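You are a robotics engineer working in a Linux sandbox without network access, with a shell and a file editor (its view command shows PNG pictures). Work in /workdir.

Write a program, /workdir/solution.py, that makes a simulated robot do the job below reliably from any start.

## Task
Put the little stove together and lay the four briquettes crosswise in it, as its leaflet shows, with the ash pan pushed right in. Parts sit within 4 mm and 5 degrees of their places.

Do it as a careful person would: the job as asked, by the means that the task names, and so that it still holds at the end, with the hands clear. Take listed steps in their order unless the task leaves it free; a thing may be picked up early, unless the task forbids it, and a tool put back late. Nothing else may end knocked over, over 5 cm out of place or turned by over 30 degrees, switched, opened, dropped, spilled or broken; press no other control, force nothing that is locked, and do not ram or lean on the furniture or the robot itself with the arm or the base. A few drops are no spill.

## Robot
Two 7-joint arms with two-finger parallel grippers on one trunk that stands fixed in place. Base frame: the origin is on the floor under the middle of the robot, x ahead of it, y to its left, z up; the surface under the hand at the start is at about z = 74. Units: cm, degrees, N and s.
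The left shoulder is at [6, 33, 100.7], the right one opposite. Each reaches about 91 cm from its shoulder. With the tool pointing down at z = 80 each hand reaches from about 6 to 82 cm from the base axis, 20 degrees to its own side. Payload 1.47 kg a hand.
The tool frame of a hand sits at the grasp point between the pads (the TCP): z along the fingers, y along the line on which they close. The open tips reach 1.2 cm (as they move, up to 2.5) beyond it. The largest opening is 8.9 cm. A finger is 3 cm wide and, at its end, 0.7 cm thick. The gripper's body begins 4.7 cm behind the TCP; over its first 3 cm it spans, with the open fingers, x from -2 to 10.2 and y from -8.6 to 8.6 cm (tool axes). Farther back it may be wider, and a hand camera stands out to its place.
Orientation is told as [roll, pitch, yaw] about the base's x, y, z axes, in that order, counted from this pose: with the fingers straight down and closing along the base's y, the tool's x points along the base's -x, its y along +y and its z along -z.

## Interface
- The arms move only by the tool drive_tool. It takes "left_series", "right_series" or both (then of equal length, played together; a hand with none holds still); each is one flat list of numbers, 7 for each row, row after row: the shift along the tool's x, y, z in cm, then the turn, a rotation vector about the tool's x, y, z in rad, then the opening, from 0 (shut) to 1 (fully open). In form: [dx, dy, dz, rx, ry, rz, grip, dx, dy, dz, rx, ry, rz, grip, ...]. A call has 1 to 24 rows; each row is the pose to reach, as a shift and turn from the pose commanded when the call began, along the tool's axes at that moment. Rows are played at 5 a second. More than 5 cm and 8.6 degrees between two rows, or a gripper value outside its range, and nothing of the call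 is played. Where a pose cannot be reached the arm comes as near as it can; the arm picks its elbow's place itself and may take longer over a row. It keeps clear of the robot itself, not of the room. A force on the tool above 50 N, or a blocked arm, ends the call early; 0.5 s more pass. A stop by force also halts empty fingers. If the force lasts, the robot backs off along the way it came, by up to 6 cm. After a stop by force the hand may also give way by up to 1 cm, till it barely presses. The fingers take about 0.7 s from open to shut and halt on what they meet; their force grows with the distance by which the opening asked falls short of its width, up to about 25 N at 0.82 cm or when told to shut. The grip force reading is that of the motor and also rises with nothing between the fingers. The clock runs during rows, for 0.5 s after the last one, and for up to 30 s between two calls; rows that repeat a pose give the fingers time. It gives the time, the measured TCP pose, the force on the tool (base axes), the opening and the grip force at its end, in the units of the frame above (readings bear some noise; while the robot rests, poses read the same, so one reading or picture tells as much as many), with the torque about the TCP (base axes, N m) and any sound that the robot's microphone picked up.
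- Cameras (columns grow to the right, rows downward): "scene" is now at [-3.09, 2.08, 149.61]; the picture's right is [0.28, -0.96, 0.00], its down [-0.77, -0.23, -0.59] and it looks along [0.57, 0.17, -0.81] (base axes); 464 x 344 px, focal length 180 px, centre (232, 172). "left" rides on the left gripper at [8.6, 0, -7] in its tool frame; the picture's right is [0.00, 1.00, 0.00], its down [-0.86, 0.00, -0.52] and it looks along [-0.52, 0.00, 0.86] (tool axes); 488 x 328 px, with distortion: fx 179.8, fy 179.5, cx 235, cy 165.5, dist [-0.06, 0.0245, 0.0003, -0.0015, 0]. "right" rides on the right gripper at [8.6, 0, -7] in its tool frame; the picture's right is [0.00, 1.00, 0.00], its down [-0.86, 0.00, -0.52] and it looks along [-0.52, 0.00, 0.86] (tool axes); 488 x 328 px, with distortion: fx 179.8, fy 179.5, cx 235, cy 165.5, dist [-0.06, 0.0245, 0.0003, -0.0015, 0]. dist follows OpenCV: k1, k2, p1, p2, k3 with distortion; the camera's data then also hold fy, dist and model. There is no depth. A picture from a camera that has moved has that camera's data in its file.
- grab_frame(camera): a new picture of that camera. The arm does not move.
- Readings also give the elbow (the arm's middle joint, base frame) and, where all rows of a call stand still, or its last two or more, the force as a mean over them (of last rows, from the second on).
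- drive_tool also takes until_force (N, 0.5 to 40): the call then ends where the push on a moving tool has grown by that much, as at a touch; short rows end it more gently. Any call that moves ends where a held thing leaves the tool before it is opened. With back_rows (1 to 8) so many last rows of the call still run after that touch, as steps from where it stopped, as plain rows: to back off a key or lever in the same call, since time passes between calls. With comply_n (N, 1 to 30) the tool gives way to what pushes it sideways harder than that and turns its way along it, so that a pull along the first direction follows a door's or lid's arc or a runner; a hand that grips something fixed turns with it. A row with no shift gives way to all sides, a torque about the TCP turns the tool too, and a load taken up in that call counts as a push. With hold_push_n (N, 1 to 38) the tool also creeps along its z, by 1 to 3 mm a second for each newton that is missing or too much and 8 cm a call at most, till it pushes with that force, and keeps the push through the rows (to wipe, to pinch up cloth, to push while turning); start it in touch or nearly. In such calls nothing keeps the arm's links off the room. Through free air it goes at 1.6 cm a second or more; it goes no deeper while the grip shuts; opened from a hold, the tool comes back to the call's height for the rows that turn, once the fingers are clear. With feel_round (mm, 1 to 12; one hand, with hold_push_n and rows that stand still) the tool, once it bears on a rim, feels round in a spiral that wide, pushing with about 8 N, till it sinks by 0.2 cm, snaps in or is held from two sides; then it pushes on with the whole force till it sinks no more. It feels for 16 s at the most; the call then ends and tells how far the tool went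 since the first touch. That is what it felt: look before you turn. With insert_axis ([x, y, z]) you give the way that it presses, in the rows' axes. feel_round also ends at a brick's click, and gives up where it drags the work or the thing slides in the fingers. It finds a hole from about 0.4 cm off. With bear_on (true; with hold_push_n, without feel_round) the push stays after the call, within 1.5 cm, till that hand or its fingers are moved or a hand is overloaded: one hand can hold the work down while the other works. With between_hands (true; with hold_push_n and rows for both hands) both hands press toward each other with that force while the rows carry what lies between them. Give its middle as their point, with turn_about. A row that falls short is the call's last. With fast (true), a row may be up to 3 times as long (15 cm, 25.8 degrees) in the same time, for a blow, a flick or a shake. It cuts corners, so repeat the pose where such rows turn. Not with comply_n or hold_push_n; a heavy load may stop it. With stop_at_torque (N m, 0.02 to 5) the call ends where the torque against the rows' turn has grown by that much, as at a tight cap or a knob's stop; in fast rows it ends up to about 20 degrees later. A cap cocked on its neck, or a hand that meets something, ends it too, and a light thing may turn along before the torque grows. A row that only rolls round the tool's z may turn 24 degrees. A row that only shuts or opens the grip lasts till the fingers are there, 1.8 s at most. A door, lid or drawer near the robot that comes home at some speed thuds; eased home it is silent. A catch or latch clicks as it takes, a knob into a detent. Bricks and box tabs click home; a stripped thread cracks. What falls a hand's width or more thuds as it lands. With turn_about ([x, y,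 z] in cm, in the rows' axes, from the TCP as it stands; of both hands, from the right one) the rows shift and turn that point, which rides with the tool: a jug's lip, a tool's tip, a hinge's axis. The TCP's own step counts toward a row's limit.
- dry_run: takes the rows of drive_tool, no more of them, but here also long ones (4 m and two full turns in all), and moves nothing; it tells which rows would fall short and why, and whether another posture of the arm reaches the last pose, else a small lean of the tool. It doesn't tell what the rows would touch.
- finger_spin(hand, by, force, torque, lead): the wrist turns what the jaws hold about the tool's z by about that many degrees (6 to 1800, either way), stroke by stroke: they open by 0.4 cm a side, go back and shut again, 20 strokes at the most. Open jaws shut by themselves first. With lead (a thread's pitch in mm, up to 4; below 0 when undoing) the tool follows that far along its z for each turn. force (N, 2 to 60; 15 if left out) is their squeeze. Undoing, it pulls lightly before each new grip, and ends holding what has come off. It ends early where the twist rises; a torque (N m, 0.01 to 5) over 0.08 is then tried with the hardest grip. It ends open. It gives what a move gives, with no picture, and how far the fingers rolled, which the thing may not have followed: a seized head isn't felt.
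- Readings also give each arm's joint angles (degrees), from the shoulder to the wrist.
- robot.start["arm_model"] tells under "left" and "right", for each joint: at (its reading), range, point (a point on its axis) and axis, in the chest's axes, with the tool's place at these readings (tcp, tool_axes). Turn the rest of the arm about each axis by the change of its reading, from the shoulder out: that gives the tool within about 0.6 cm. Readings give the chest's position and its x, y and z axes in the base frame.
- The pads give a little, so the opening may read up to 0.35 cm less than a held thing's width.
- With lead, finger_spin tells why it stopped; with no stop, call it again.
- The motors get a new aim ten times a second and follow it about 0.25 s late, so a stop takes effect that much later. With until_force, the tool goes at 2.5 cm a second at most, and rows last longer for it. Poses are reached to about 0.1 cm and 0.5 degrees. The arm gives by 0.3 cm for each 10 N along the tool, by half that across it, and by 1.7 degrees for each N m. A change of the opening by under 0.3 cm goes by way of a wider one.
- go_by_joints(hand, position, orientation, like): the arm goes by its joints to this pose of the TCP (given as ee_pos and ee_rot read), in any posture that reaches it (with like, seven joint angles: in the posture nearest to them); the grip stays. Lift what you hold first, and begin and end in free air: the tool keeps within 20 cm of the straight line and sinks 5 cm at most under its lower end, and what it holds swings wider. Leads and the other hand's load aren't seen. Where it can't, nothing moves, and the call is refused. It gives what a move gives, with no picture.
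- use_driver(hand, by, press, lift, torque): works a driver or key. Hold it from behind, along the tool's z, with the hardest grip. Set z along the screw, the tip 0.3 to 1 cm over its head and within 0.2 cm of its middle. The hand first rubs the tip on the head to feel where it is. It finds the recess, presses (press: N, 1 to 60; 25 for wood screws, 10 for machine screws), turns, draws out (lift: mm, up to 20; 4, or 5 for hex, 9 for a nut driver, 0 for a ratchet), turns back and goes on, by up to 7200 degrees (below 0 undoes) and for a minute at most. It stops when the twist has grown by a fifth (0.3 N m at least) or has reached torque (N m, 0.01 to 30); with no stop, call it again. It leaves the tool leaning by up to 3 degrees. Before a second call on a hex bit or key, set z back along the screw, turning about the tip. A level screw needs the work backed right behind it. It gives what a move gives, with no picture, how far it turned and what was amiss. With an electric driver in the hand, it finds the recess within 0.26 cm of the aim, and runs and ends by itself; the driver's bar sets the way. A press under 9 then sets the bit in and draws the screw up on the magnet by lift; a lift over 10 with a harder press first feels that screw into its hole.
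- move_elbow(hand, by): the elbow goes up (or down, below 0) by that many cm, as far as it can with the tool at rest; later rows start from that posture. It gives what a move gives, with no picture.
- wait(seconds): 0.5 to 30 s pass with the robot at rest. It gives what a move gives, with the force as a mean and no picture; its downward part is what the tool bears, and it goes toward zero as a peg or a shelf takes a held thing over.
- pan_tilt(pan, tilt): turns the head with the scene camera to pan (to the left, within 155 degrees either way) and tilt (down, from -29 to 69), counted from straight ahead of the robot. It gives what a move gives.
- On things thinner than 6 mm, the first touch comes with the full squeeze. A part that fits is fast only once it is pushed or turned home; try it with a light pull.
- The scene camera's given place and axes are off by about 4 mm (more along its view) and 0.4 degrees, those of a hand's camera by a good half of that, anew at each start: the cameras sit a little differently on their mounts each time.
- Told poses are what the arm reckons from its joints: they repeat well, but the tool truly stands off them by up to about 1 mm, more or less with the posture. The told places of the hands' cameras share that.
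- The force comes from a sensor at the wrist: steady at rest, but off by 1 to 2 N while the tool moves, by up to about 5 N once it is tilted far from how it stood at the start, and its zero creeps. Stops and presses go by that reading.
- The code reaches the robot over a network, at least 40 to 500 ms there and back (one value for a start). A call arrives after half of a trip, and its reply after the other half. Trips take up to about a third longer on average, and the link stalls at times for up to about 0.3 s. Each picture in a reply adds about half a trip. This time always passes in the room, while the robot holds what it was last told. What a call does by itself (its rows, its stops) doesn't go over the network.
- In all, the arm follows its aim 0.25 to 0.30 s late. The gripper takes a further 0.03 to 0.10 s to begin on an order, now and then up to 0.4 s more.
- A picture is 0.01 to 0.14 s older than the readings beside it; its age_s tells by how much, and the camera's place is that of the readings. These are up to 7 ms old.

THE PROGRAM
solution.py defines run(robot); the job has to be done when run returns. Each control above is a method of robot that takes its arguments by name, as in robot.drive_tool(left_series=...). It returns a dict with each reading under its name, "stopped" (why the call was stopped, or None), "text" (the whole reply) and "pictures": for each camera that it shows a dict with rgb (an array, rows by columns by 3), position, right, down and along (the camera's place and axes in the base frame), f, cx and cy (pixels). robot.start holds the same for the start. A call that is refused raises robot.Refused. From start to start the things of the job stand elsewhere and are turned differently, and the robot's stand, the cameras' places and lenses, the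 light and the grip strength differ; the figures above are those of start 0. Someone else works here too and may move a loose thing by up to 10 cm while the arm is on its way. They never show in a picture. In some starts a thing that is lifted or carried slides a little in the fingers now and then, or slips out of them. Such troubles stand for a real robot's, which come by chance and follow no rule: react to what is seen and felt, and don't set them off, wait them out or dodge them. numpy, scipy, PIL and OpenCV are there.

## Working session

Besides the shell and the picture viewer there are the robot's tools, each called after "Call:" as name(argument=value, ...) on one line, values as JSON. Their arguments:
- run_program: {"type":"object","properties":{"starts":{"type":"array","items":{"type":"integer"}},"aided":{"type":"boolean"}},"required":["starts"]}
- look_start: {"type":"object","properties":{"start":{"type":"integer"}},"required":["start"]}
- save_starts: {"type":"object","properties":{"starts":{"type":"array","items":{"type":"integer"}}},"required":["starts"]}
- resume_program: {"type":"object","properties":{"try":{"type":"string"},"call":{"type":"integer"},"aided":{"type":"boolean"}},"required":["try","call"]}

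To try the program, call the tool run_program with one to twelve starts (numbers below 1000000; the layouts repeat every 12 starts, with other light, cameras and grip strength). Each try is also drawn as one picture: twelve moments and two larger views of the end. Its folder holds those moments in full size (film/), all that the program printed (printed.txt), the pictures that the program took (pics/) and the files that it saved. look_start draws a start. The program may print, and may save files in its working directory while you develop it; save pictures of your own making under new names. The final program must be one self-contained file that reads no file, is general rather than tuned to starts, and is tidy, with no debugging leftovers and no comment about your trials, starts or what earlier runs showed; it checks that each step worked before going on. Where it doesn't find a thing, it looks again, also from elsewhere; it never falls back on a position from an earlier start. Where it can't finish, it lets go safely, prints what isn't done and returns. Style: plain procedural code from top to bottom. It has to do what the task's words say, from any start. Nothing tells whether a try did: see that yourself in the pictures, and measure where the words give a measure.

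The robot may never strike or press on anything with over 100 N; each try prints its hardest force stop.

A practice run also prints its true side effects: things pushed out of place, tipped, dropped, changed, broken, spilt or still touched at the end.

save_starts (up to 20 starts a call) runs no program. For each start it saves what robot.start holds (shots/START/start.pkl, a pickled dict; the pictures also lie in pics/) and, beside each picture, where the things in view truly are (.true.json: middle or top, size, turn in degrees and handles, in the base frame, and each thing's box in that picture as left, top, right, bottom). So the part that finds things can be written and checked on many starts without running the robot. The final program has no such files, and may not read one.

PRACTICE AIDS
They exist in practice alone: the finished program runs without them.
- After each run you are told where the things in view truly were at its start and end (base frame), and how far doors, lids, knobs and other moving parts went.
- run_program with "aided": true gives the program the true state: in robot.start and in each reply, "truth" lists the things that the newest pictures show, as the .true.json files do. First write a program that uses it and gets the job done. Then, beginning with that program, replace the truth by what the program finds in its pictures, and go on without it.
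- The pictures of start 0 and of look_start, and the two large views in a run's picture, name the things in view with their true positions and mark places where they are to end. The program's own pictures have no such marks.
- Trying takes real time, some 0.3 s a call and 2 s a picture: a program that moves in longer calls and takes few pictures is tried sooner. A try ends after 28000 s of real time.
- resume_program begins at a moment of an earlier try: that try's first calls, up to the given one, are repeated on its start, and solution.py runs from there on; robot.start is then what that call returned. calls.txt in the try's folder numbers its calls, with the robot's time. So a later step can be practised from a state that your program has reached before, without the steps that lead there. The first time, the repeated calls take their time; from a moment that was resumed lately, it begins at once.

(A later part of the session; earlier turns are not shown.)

View /workdir/pics/a.png

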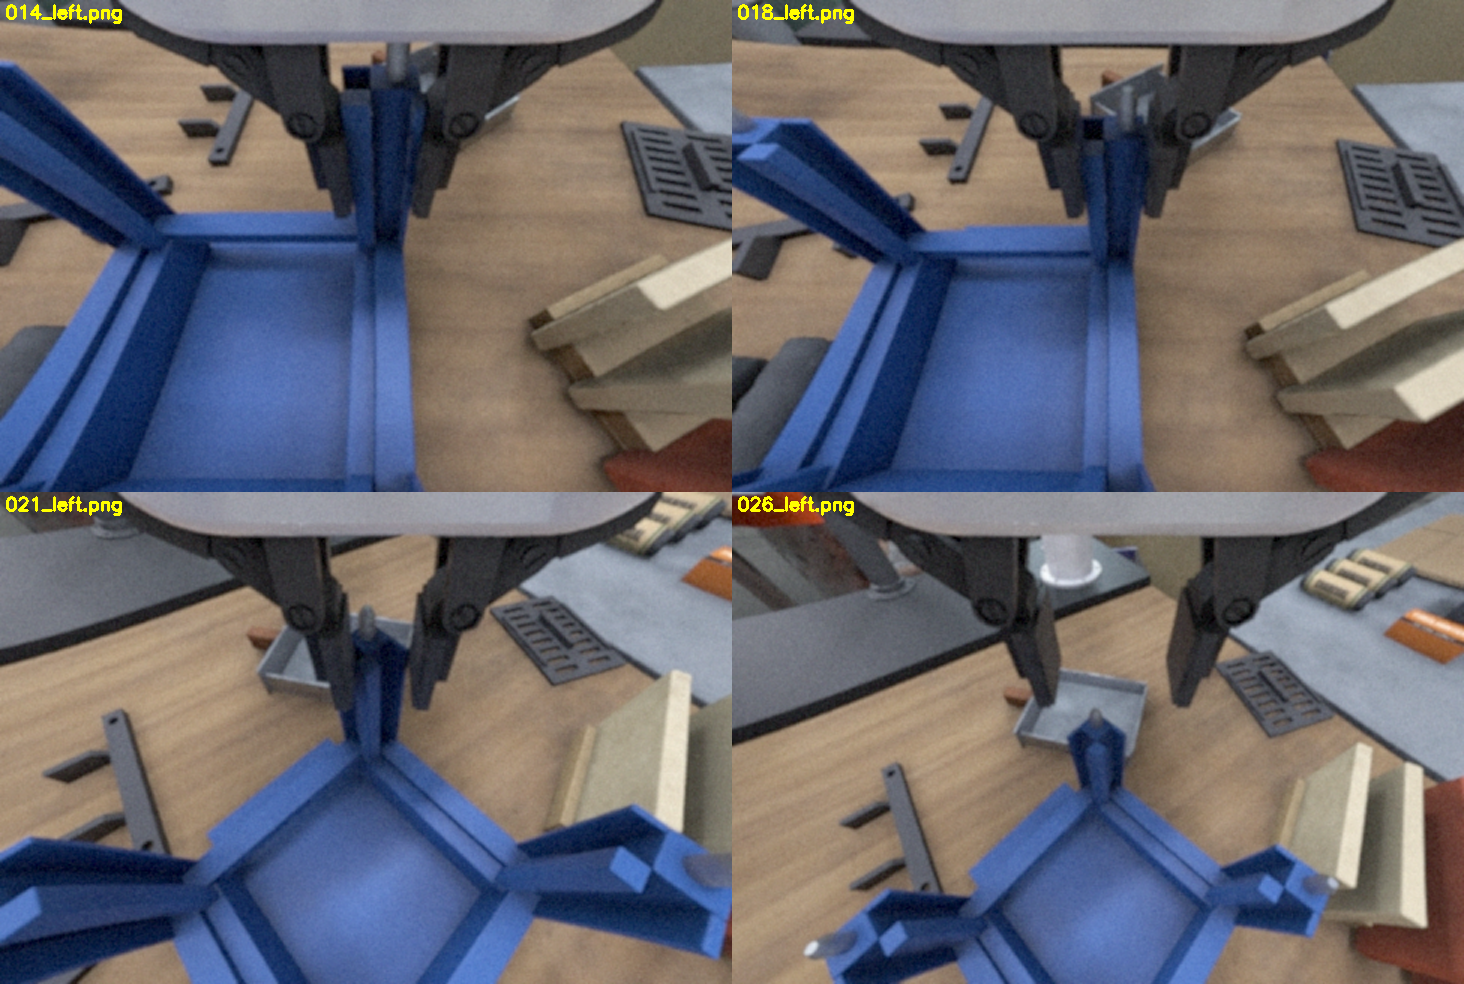

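```bash
cd /workdir && ls -la && cat src/a_head.py && cat src/d_motion.py
```

```text
total 104
drwxr-xr-x  7 agent agent 4096 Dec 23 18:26 .
drwxr-xr-x 22 root  root  4096 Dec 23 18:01 ..
-rw-r--r--  1 agent agent  570 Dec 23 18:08 exp1.py
-rw-r--r--  1 agent agent 1652 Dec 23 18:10 exp2.py
-rw-r--r--  1 agent agent 1095 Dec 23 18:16 exp3.py
-rw-r--r--  1 agent agent 1623 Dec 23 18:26 exp4.py
-rw-r--r--  1 agent agent 1643 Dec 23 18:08 explib.py
-rw-r--r--  1 agent agent 8183 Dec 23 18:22 fitdev.py
-rw-r--r--  1 agent agent  808 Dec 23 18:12 mont.py
drwxr-xr-x  2 agent agent 4096 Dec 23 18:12 pics
-rw-r--r--  1 agent agent  817 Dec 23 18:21 q1.pkl
drwxr-xr-x  7 agent agent 4096 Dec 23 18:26 runs
drwxr-xr-x 14 agent agent 4096 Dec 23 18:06 shots
-rw-r--r--  1 agent agent 1003 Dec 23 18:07 show.py
-rw-r--r--  1 agent agent 6693 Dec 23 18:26 solution.py
drwxr-xr-x  2 agent agent 4096 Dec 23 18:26 src
drwxr-xr-x  3 agent agent 4096 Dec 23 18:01 start0
-rw-r--r--  1 agent agent  476 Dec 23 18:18 t1.py
-rw-r--r--  1 agent agent  802 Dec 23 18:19 t2.py
-rw-r--r--  1 agent agent  701 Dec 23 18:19 t3.py
-rw-r--r--  1 agent agent  725 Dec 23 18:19 t4.py
-rw-r--r--  1 agent agent 1660 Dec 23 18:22 t5.py
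-rw-r--r--  1 agent agent 2062 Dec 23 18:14 tools.py
"""Puts the test stove together as its leaflet shows.

Every part is found in the hand cameras' pictures by its colour and outline, and measured by
fitting a model of its edges. The fits are tight, so each part is measured again in the hand,
together with the frame, just before it goes in. Units: cm, degrees and N.
"""
import itertools

import cv2
import numpy as np
from numpy.linalg import inv, norm
from scipy.spatial.transform import Rotation

HANDS = ("left", "right")
UP = np.array([0.0, 0.0, 1.0])

state = {}   # robot, its last reading, grip orders, camera mounts, table height and colour
parts = {}   # name -> kind, pose, and whether it is built in


class Trouble(Exception):
    """A step did not work."""


# ---------------------------------------------------------------- poses

def pose(shift=(0, 0, 0), turn=(0, 0, 0)):
    """A 4 x 4 pose from a shift and a rotation vector in degrees."""
    T = np.eye(4)
    T[:3, :3] = Rotation.from_rotvec(np.array(turn, float), degrees=True).as_matrix()
    T[:3, 3] = shift
    return T


def flat(x, y, z, yaw):
    return pose((x, y, z), (0, 0, yaw))


def placed(T, points):
    return np.asarray(points, float) @ T[:3, :3].T + T[:3, 3]


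def turn_of(T):
    return Rotation.from_matrix(T[:3, :3]).as_rotvec(degrees=True)


def yaw_of(T):
    return np.degrees(np.arctan2(T[1, 0], T[0, 0]))


def wrap(angle):
    return (angle + 180) % 360 - 180


def unit(v):
    return v / np.maximum(norm(v, axis=-1, keepdims=True), 1e-9)


def gap(A, B):
    """Distance and angle between two poses."""
    return norm(A[:3, 3] - B[:3, 3]), norm(turn_of(inv(A) @ B))


DOWN = pose(turn=(0, 180, 0))   # the tool with its fingers straight down


# ---------------------------------------------------------------- arms

SHOULDER = {"left": np.array([6.0, 33.0, 100.7]), "right": np.array([6.0, -33.0, 100.7])}
SIDE = {"left": 1, "right": -1}
FULL_OPENING = 8.89


def call(control, **arguments):
    reply = getattr(state["robot"], control)(**arguments)
    state["reading"] = reply
    return reply


def tool_pose(hand):
    reading = state["reading"]
    T = pose(reading[hand + "_ee_pos"])
    T[:3, :3] = Rotation.from_euler("xyz", reading[hand + "_ee_rot"], degrees=True).as_matrix()
    return T @ DOWN


def opening(hand):
    return state["reading"][hand + "_opening"]


def tool_at(position, yaw, pitch=0.0):
    return pose(position, (0, 0, yaw)) @ pose(turn=(0, pitch, 0)) @ DOWN


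def lean_and_yaw(T):
    """Splits a tool's orientation into a yaw followed by a lean about a level axis."""
    axis = np.cross(-UP, T[:3, 2])
    lean = unit(axis) * np.degrees(np.arctan2(norm(axis), -T[2, 2]))
    return lean, yaw_of(pose(turn=-lean) @ T @ DOWN)


def wrist_of(hand, T):
    """From the shoulder to the wrist, and the wrist's last joint with the elbow up."""
    out = T[:3, 3] - 24.7 * T[:3, 2] - SHOULDER[hand]
    along = unit(out - T[:3, 2] * (out @ T[:3, 2]))
    x, y = along @ T[:3, 0], along @ T[:3, 1]
    return out - 7.6 * along, np.degrees(np.arctan2(-y, x))


def reach_left(hand, T):
    """How many cm the arm could stretch beyond this pose."""
    return 64.9 - norm(wrist_of(hand, T)[0])


def rows_between(hand, A, B, roll, step):
    """Poses from A to B; the tool turns the way round that the wrist's last joint allows."""
    (lean_a, yaw_a), (lean_b, yaw_b) = lean_and_yaw(A), lean_and_yaw(B)
    bearings = [np.degrees(np.arctan2(*(T[:3, 3] - SHOULDER[hand])[1::-1])) for T in (A, B)]
    short = wrap(yaw_b - yaw_a)
    end_roll = roll + short - (bearings[1] - bearings[0])
    yaw = short - 360 * np.sign(end_roll) * (abs(end_roll) > 180 and abs(short) > 15)
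    count = int(np.ceil(max(norm(B[:3, 3] - A[:3, 3]) / step,
                            (abs(yaw) + norm(lean_b - lean_a)) / min(8.0, 2.5 * step + 1), 1)))
    rows = [pose(A[:3, 3] + s * (B[:3, 3] - A[:3, 3]), lean_a + s * (lean_b - lean_a))
            @ flat(0, 0, 0, yaw_a + s * yaw) @ DOWN for s in np.arange(1, count + 1) / count]
    return rows, end_roll + yaw - short


def move(hand, *poses, step=4.5, width=None, **options):
    """Drives the tool through the poses. Returns why it was stopped, or None."""
    if width is not None:
        state["grip"][hand] = float(np.clip(width / FULL_OPENING, 0, 1))
    rows, at = [], tool_pose(hand)
    roll = SIDE[hand] * state["reading"][hand + "_joint angles"][6]
    for T in poses:
        more, roll = rows_between(hand, at, T, roll, step)
        rows, at = rows + more, T
    for chunk in np.array_split(np.array(rows), int(np.ceil(len(rows) / 20))):
        start = inv(tool_pose(hand))
        series = [[*(start @ T)[:3, 3], *np.radians(turn_of(start @ T)), state["grip"][hand]] for T in chunk]
        stopped = call("drive_tool", **{hand + "_series": np.ravel(series).tolist()}, **options)["stopped"]
        if stopped:
            return stopped
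    return None


def set_grip(hand, width):
    state["grip"][hand] = float(np.clip(width / FULL_OPENING, 0, 1))
    call("drive_tool", **{hand + "_series": [0, 0, 0, 0, 0, 0, state["grip"][hand]] * 3})
```

```bash
cd /workdir && cat tools.py && cat fitdev.py && cat t5.py && cat mont.py && cat show.py
```

```text
import cv2,pickle,json,numpy as np
def loadv(f):
    if f.endswith('.pkl'):
        d=pickle.load(open(f,'rb')); return list(d['pictures'].values())[0]
    c=json.load(open(f.replace('.png','.json'))); c={k:(np.array(v) if isinstance(v,list) else v) for k,v in c.items()}
    c['rgb']=cv2.imread(f)[...,::-1].copy(); return c
def proj(c,P):
    q=(P-c['position'])@np.array([c['right'],c['down'],c['along']]).T
    x=q[...,0]/q[...,2];y=q[...,1]/q[...,2]
    if 'dist' in c:
        k1,k2,p1,p2,k3=c['dist'];r=x*x+y*y;s=1+r*(k1+r*(k2+r*k3))
        x,y=x*s+2*p1*x*y+p2*(r+2*x*x),y*s+p1*(r+2*y*y)+2*p2*x*y
    return np.stack([c['f']*x+c['cx'],c.get('fy',c['f'])*y+c['cy']],-1)
def ortho(c,o,ex,ey,xr,yr,s=40,gain=0.6,grid=True):
    xs=np.arange(xr[0],xr[1],1/s);ys=np.arange(yr[1],yr[0],-1/s)
    P=np.array(o)+xs[None,:,None]*np.array(ex)+ys[:,None,None]*np.array(ey)
    uv=proj(c,P).astype(np.float32)
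    im=cv2.remap(c['rgb'],uv[...,0],uv[...,1],cv2.INTER_CUBIC)
    im=(255*(im/255.)**gain).astype(np.uint8)[...,::-1].copy()
    if grid:
        for x in range(int(np.ceil(xr[0])),int(xr[1])+1):
            for y in range(int(np.ceil(yr[0])),int(yr[1])+1):
                cv2.circle(im,(int(round((x-xr[0])*s)),int(round((yr[1]-y)*s))),1,(0,0,255),-1)
            cv2.putText(im,str(x),(int((x-xr[0])*s)-5,12),0,0.4,(0,255,255),1)
        for y in range(int(np.ceil(yr[0])),int(yr[1])+1): cv2.putText(im,str(y),(2,int((yr[1]-y)*s)+4),0,0.4,(0,255,255),1)
    return im
def axes(yaw):
    a=np.radians(yaw);return np.array([np.cos(a),np.sin(a),0]),np.array([-np.sin(a),np.cos(a),0])
def ray(c,u,v):
    p=cv2.undistortPoints(np.array([[[u,v]]],float),np.array([[c['f'],0,c['cx']],[0,c.get('fy',c['f']),c['cy']],[0,0,1]]),c.get('dist',np.zeros(5)))[0,0]
    d=c['along']+p[0]*c['right']+p[1]*c['down'];return d/np.linalg.norm(d)
def tri(obs):
    A=np.zeros((3,3));b=np.zeros(3)
    for c,u,v in obs:
        d=ray(c,u,v);M=np.eye(3)-np.outer(d,d);A+=M;b+=M@c['position']
    P=np.linalg.solve(A,b);return P,[np.round(proj(c,P)-[u,v],1) for c,u,v in obs]
import numpy as np, cv2, itertools, pickle
from scipy.spatial.transform import Rotation as Rot
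from scipy.optimize import least_squares
from tools import loadv
def pose(p=(0,0,0),w=(0,0,0)):
    T=np.eye(4);T[:3,:3]=Rot.from_rotvec(np.array(w,float)).as_matrix();T[:3,3]=p;return T
def flat(x,y,z,yaw): return pose((x,y,z),(0,0,np.radians(yaw)))
def app(T,P): return P@T[:3,:3].T+T[:3,3]
inv=np.linalg.inv
def box(x0,x1,y0,y1,z0,z1): return [[min(x0,x1),min(y0,y1),z0],[max(x0,x1),max(y0,y1),z1]]
def inside(B,P): return ((P[:,None]>B[None,:,0])&(P[:,None]<B[None,:,1])).all(2).any(1)
def edges(B,step=0.35):
    B=np.array(B,float);I=[];F=[];A=[]
    for i,(lo,hi) in enumerate(B):
        for a in range(3):
            n=int((hi[a]-lo[a])/step+0.3)
            for s,t in itertools.product((0,1),(0,1)):
                for k in range(n):
                    f=np.zeros(3);f[a]=(k+.5)/n;f[(a+1)%3]=s;f[(a+2)%3]=t;I.append(i);F.append(f);A.append(a)
    I=np.array(I);F=np.array(F);A=np.array(A);P=B[I,0]+F*(B[I,1]-B[I,0]);E=np.eye(3)
    offs=[s*E[(A+1)%3]+t*E[(A+2)%3] for s,t in ((1,1),(1,-1),(-1,-1),(-1,1))]
    occ=np.array([inside(B,P+0.012*o+0.001*E[A]) for o in offs])
    keep=(occ.sum(0)%2==1)|((occ[0]==occ[2])&(occ[0]!=occ[1]))
    return I[keep],F[keep],A[keep]
def hidden(B,c,P,eps=0.06):
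    d=c-P;L=np.linalg.norm(d,axis=1);d=d/L[:,None];d[np.abs(d)<1e-9]=1e-9
    t0=(B[None,:,0]+0.004-P[:,None])/d[:,None];t1=(B[None,:,1]-0.004-P[:,None])/d[:,None]
    a=np.minimum(t0,t1).max(2);b=np.maximum(t0,t1).min(2)
    return ((a<b)&(b>eps*0)&(a<L[:,None])).any(1)
def project(v,q):
    x=q[...,0]/q[...,2];y=q[...,1]/q[...,2];k1,k2,p1,p2,k3=v['dist'];r=x*x+y*y;s=1+r*(k1+r*(k2+r*k3))
    return np.stack([v['f']*(x*s+2*p1*x*y+p2*(r+2*x*x))+v['cx'],v['fy']*(y*s+p1*(r+2*y*y)+2*p2*x*y)+v['cy']],-1)
def mkview(c):
    v=dict(c);T=np.eye(4);T[:3,:3]=Rot.from_matrix(np.array([c['right'],c['down'],c['along']]).T).as_matrix();T[:3,3]=c['position'];v['T']=T
    v['img']=cv2.GaussianBlur(c['rgb'].astype(np.float32),(0,0),0.5)
    m=np.ones(c['rgb'].shape[:2],np.uint8)
    poly=np.array([(0,0),(0,25),(95,68),(122,85),(160,142),(184,142),(196,100),(178,42),(312,42),(312,105),(322,142),(347,142),(385,85),(415,68),(488,25),(488,0)])
    cv2.fillPoly(m,[np.array([487,327])-poly],0);m[:3]=0;m[:,:3]=0;m[:,-3:]=0;v['mask']=m
    return v
def measure(v,uv,n,rad):
    s=np.arange(-rad-1.5,rad+1.51,0.5);t=np.stack([-n[:,1],n[:,0]],1)
    pr=0
    for o in (-1,0,1):
        q=(uv[:,None]+s[None,:,None]*n[:,None]+o*t[:,None]).astype(np.float32)
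        pr=pr+cv2.remap(v['img'],q[...,0],q[...,1],cv2.INTER_CUBIC,borderMode=cv2.BORDER_REPLICATE)/3
    g=np.linalg.norm(pr[:,2:]-pr[:,:-2],axis=2);s=s[2:-2]
    c=g[:,1:-1];pk=(c>=g[:,:-2])&(c>g[:,2:])
    sc=pk*np.sqrt(c)*np.exp(-0.5*(s/(0.6*rad))**2);k=sc.argmax(1);i=np.arange(len(k))
    a,b,cc=g[i,k],g[i,k+1],g[i,k+2]
    d=s[k]+0.25*(a-cc)/np.minimum(a-2*b+cc,-1e-6)
    return np.clip(d,-rad-1,rad+1),b*pk[i,k]
def run(items,P0,free,rads=(5,4,3,2.5,2,1.5,1.5),per_view=0,draw=None):
    """items: (boxfun, posefun, view, mountfun); P0 dict"""
    P=dict(P0);keys=list(free)
    st={}
    for it in items:
        if it[0] not in st: st[it[0]]=edges(it[0](P0))
    for rad in rads:
        obs=[]
        for bf,pf,v,mf in items:
            I,F,A=st[bf];B=np.array(bf(P),float);X=B[I,0]+F*(B[I,1]-B[I,0]);T=inv(v['T']@mf(P))@pf(P)
            q=app(T,X);ok=(q[:,2]>1)&~hidden(B,inv(T)[:3,3],X)
            uv=project(v,q);t=project(v,app(T,X+0.05*np.eye(3)[A]))-uv;L=np.linalg.norm(t,axis=1)
            ok&=(L>0.05)&(uv[:,0]>0)&(uv[:,0]<487)&(uv[:,1]>0)&(uv[:,1]<327)
            k=np.flatnonzero(ok);k=k[v['mask'][uv[k,1].astype(int),uv[k,0].astype(int)]>0]
            n=np.stack([t[k,1],-t[k,0]],1)/L[k,None];d,m=measure(v,uv[k],n,rad)
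            w=np.clip((m-4)/15,0,1)
            # neighbours
            du=uv[k][:,None]-uv[k][None];dn=np.abs((du*n[:,None]).sum(2));dd=np.linalg.norm(du,axis=2)
            near=((dn>0.4)&(dn<2.6)&(dd<4)&(np.abs(n@n.T)>0.8)).any(1);w=w*np.where(near,0.15,1)
            obs.append((I[k],F[k],uv[k]+d[:,None]*n,n,w))
        def res(x,split=False):
            Q=dict(P);Q.update(zip(keys,x));out=[]
            for (bf,pf,v,mf),(I,F,tgt,n,w) in zip(items,obs):
                B=np.array(bf(Q),float);X=B[I,0]+F*(B[I,1]-B[I,0])
                out.append(((project(v,app(inv(v['T']@mf(Q))@pf(Q),X))-tgt)*n).sum(1)*(1 if split else w))
            if split: return out
            return np.concatenate(out+[[0.5*(Q[k]-P0[k])/free[k] for k in keys]])
        r=least_squares(res,[P[k] for k in keys],loss='cauchy',f_scale=0.2*rad,max_nfev=8,x_scale=[free[k] for k in keys])
        P.update(zip(keys,r.x))
    rs=res(r.x,True)
    print('median |res|',[round(float(np.median(np.abs(a[o[4]>.5]))),2) for a,o in zip(rs,obs)])
    if draw:
        ims=[]
        for j in draw:
            (bf,pf,v,mf),o,a=items[j],obs[j],rs[j]
            uv=o[2]+a[:,None]*o[3];lo=np.maximum(uv.min(0)-6,0).astype(int);hi=(uv.max(0)+6).astype(int)
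            s=min(800/(hi[0]-lo[0]),600/(hi[1]-lo[1]))
            im=cv2.warpAffine((255*(v['rgb'][...,::-1]/255.)**.65).astype(np.uint8),np.array([[s,0,-s*lo[0]],[0,s,-s*lo[1]]]),(800,600),flags=cv2.INTER_CUBIC)
            for p,w,e in zip(uv,o[4],a): cv2.circle(im,tuple(np.round((p-lo)*s).astype(int)),1,(0,255,0) if w>.3 and abs(e)<.6 else (0,0,255) if w>.3 else (0,255,255),-1)
            ims.append(im)
        cv2.imwrite('pics/a.png',np.vstack([np.hstack(ims[i:i+2]) for i in range(0,len(ims),2)]))
    return P
def frameB(p):
    X,Y,c,H,h=p['X'],p['Y'],p['c'],p['H'],p['h'];B=[box(-X,X,-Y,Y,0,p['fl']),box(-p['aw'],p['aw'],-p['ay'],-Y,0,p['fl']),
      box(-X+c,X-c,Y-c,Y,0,h),box(-X+c,X-c,-Y,-Y+c,p['lz'],h)]
    for s in (-1,1):
        B+=[box(s*X,s*(X-c),-Y,Y,0,h),box(s*(X-c),s*p['lx'],-Y,Y-c,0,p['le'])]
        for t in (-1,1):
            B+=[box(s*X,s*(X-c),t*Y,t*(Y-c),h,H),box(s*X,s*(X-p['ft']),t*(Y-c),t*(Y-c-p['fw']),h,H),box(s*(X-c),s*(X-c-p['fw']),t*Y,t*(Y-p['ft']),h,H),
                box(s*(X-c),s*(X-c-p['ip']),t*(Y-c),t*(Y-c-p['ip']),p['le'],H)]
    return B
def mount(n): return lambda p:pose([p[n+a] for a in 'xyz'],np.radians([p[n+a] for a in 'abc']))
def place(n): return lambda p:flat(p[n+'x'],p[n+'y'],p[n+'z'],p[n+'t'])
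def frameB(p):
    X,Y,cx,cy,H,h,f=p['X'],p['Y'],p['cx'],p['cy'],p['H'],p['h'],p['fl'];B=[box(-X,X,-Y,Y,0,f),box(-p['aw'],p['aw'],-p['ay'],-Y,0,f),
      box(-p['wx'],p['wx'],p['by'],Y,f,h),box(-p['wx'],p['wx'],-Y,-p['by'],p['lz'],h)]
    for s in (-1,1):
        B+=[box(s*X,s*p['wx'],-Y,Y,f,h),box(s*p['wx'],s*p['lx'],-Y,p['by'],f,p['le'])]
        for t in (-1,1):
            B+=[box(s*X,s*cx,t*Y,t*cy,h,H),box(s*X,s*(X-p['ft']),t*cy,t*(cy-p['fw']),h,H),box(s*cx,s*(cx-p['fw']),t*Y,t*(Y-p['ft']),h,H),
                box(s*cx,s*(cx-p['ip']),t*cy,t*(cy-p['ip']),p['le'],H)]
    return B
def grateB(p):
    X,Y,t=p['gX'],p['gY'],p['gt'];a,b=p['ga'],p['gb']
    B=[box(-X,X,-a,a,0,t),box(-p['grx'],p['grx'],-p['gry'],p['gry'],t,p['grz'])]
    xs=[-X]+[ (i-3.5)*p['gp']+s*p['gw'] for i in range(8) for s in (-1,1)]+[X]
    for s in (-1,1):
        B+=[box(-X,X,s*b,s*Y,0,t),box(-p['glx'],p['glx'],s*p['gl0'],s*p['gl1'],t,p['glz'])]
        B+=[box(xs[2*i],xs[2*i+1],s*a,s*b,0,t) for i in range(9)]
    return B
def restB(p):
    B=[box(-p['rL'],p['rL'],-p['rw'],p['rw'],0,p['rt'])]
    for s in (-1,1): B+=[box(s*p['rf']-p['rk'],s*p['rf']+p['rk'],p['ry0'],p['ry1'],p['rz0'],p['rz1'])]
    return B
def panB(p):
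    w,t=p['pw'],p['pt']
    return [box(-w,w,0,p['pL'],0,t),box(-w,-w+t,0,p['pL'],t,p['ph']),box(w-t,w,0,p['pL'],t,p['ph']),box(-w+t,w-t,p['pL']-t,p['pL'],t,p['ph']),
      box(-p['pW'],p['pW'],-p['pf'],0,p['pz'],p['pH']),box(-p['hw'],p['hw'],-p['hL'],-p['pf'],p['h0'],p['h1'])]
def rackB(p):
    B=[box(-p['kx'],p['kx'],-p['ky'],p['ky'],0,p['k0'])]
    ys=[-p['ky']]+[(i-1.5)*3.4+s*p['ks'] for i in range(4) for s in (-1,1)]+[p['ky']]
    B+=[box(-p['kx'],p['kx'],ys[2*i],ys[2*i+1],p['k0'],p['k1']) for i in range(5)]
    for i in range(4):
        L=p['tn'] if i<2 else p['tw'];y=(i-1.5)*3.4
        B+=[box(-L,L,y-p['tt'],y+p['tt'],p['k0'],p['k0']+p['tH'])]
    return B
from fitdev import *
import functools
V=functools.cache(lambda i:mkview(loadv('runs/004_start8/v%02d.pkl'%i)))
Q=pickle.load(open('q1.pkl','rb'))
P=dict(X=8.6,Y=7.8,cx=6.9,cy=6.1,wx=6.9,by=6.1,H=13.5,h=4.9,fl=0.4,aw=6.2,ay=11.3,lz=3.9,lx=5.8,le=4.3,ft=0.3,fw=1.1,ip=0.9)
free={k:0.5 for k in P}
for k in Q:
    if k[0] in 'FRL' and len(k)==2: P[k]=Q[k];free[k]=0.3
M=lambda i:mount('R' if i<23 else 'L')
items=[(frameB,place('F'),V(i),M(i)) for i in (7,8,9,10,12,13,14,15,18,26,27,29,30,31,35)]
Q=run(items,P,free,rads=(2,1.5,1.5))
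print({k:round(float(v),3) for k,v in Q.items()})
def part(P,pl,bf,vs,n,draw=None):
    free={k:0.3 for k in P};A=dict(Q);A.update(P);A.update({n+'x':pl[0],n+'y':pl[1],n+'z':74,n+'t':pl[2]});free.update({n+'x':1,n+'y':1,n+'t':2})
    B=run([(bf,place(n),V(i),M(i)) for i in vs],A,free,rads=(3,2.5,2,1.5,1.5),draw=draw)
    print({k:round(float(B[k]),3) for k in free}); return cv2.resize(cv2.imread('pics/a.png'),None,fx=0.55,fy=0.55,interpolation=cv2.INTER_AREA)
a=part(dict(gX=6.85,gY=5.05,gt=0.6,ga=0.8,gb=3.8,grx=3,gry=0.4,grz=1.7,gp=1.55,gw=0.38,glx=4.5,gl0=4.3,gl1=4.8,glz=1.0),(53.8,28,145),grateB,(23,24,25,26,27,31,34,35,8),'G',[1,2])
b=part(dict(rL=8.3,rw=0.9,rt=0.8,rf=3.4,rk=0.3,ry0=1.3,ry1=5,rz0=0,rz1=2),(57.55,-33,-90),restB,(18,19,20,21,22,14,12,10),'S',[2,3])
c=part(dict(pw=5.5,pt=0.15,pL=13,ph=2.5,pW=6.2,pf=0.2,pz=0,pH=3.6,hw=0.8,hL=4.7,h0=1,h1=3),(50.55,7,-90),panB,(7,10,12,23,27,28,29,30,31,33,34),'P',[5,6])
d=part(dict(kx=5,ky=6.5,k0=0.8,k1=2.5,ks=0.7,tn=6,tw=6.8,tt=0.6,tH=8.5),(72,19.5,-90),rackB,(25,31,32,33,34,35),'K',[3,4])
cv2.imwrite('pics/b.png',np.vstack([np.hstack([a,b]),np.hstack([c,d])]))
import cv2,sys,pickle,numpy as np
def load(f):
    if f.endswith('.pkl'):
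        d=pickle.load(open(f,'rb')); c=list(d['pictures'].values())[0]; return c['rgb'][...,::-1].copy()
    return cv2.imread(f)
out=sys.argv[1]; cols=int(sys.argv[2]); sc=float(sys.argv[3]); fs=sys.argv[4:]
ims=[]
for f in fs:
    im=load(f)
    if im.shape[1]==488: im=cv2.rotate(im,cv2.ROTATE_180)
    im=(255*(im/255.)**0.75).astype(np.uint8)
    im=cv2.resize(im,None,fx=sc,fy=sc,interpolation=cv2.INTER_CUBIC)
    cv2.putText(im,f.split('/')[-1],(5,18),0,0.6,(0,255,255),2); ims.append(im)
H=max(i.shape[0] for i in ims);W=max(i.shape[1] for i in ims)
M=np.zeros((H*((len(ims)+cols-1)//cols),W*cols,3),np.uint8)
for i,im in enumerate(ims): M[i//cols*H:i//cols*H+im.shape[0],i%cols*W:i%cols*W+im.shape[1]]=im
cv2.imwrite(out,M)
import pickle,json,cv2,numpy as np
rows=[]
ims=[]
for s in range(12):
    d=pickle.load(open(f'shots/{s}/start.pkl','rb'))
    ims.append(d['pictures']['scene']['rgb'])
    T={}
    print('start',s,d['left_ee_pos'],d['right_ee_pos'],d['head pan, tilt'],d['pictures']['scene']['position'],d['pictures']['scene']['f'],d['pictures']['scene']['rgb'].shape,d['pictures']['left']['f'],d['pictures']['left']['rgb'].shape)
    for c in ['scene','left','right']:
        for t in json.load(open(f'shots/{s}/pics/000_{c}.true.json'))['things']:
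            T[(t['name'],tuple(t['centre']))]=t
    for k,t in sorted(T.items()):
        if any(w in t['name'] for w in ['stove','ash','grate','test b','tile','pot r']):
            print('   ',t['name'],t['centre'],t['yaw'],t['size'],t['tilt'])
H=max(i.shape[0] for i in ims);W=max(i.shape[1] for i in ims)
M=np.zeros((H*3,W*4,3),np.uint8)
for i,im in enumerate(ims):
    M[i//4*H:i//4*H+im.shape[0],i%4*W:i%4*W+im.shape[1]]=im
cv2.imwrite('pics/m.png',M[...,::-1])
```

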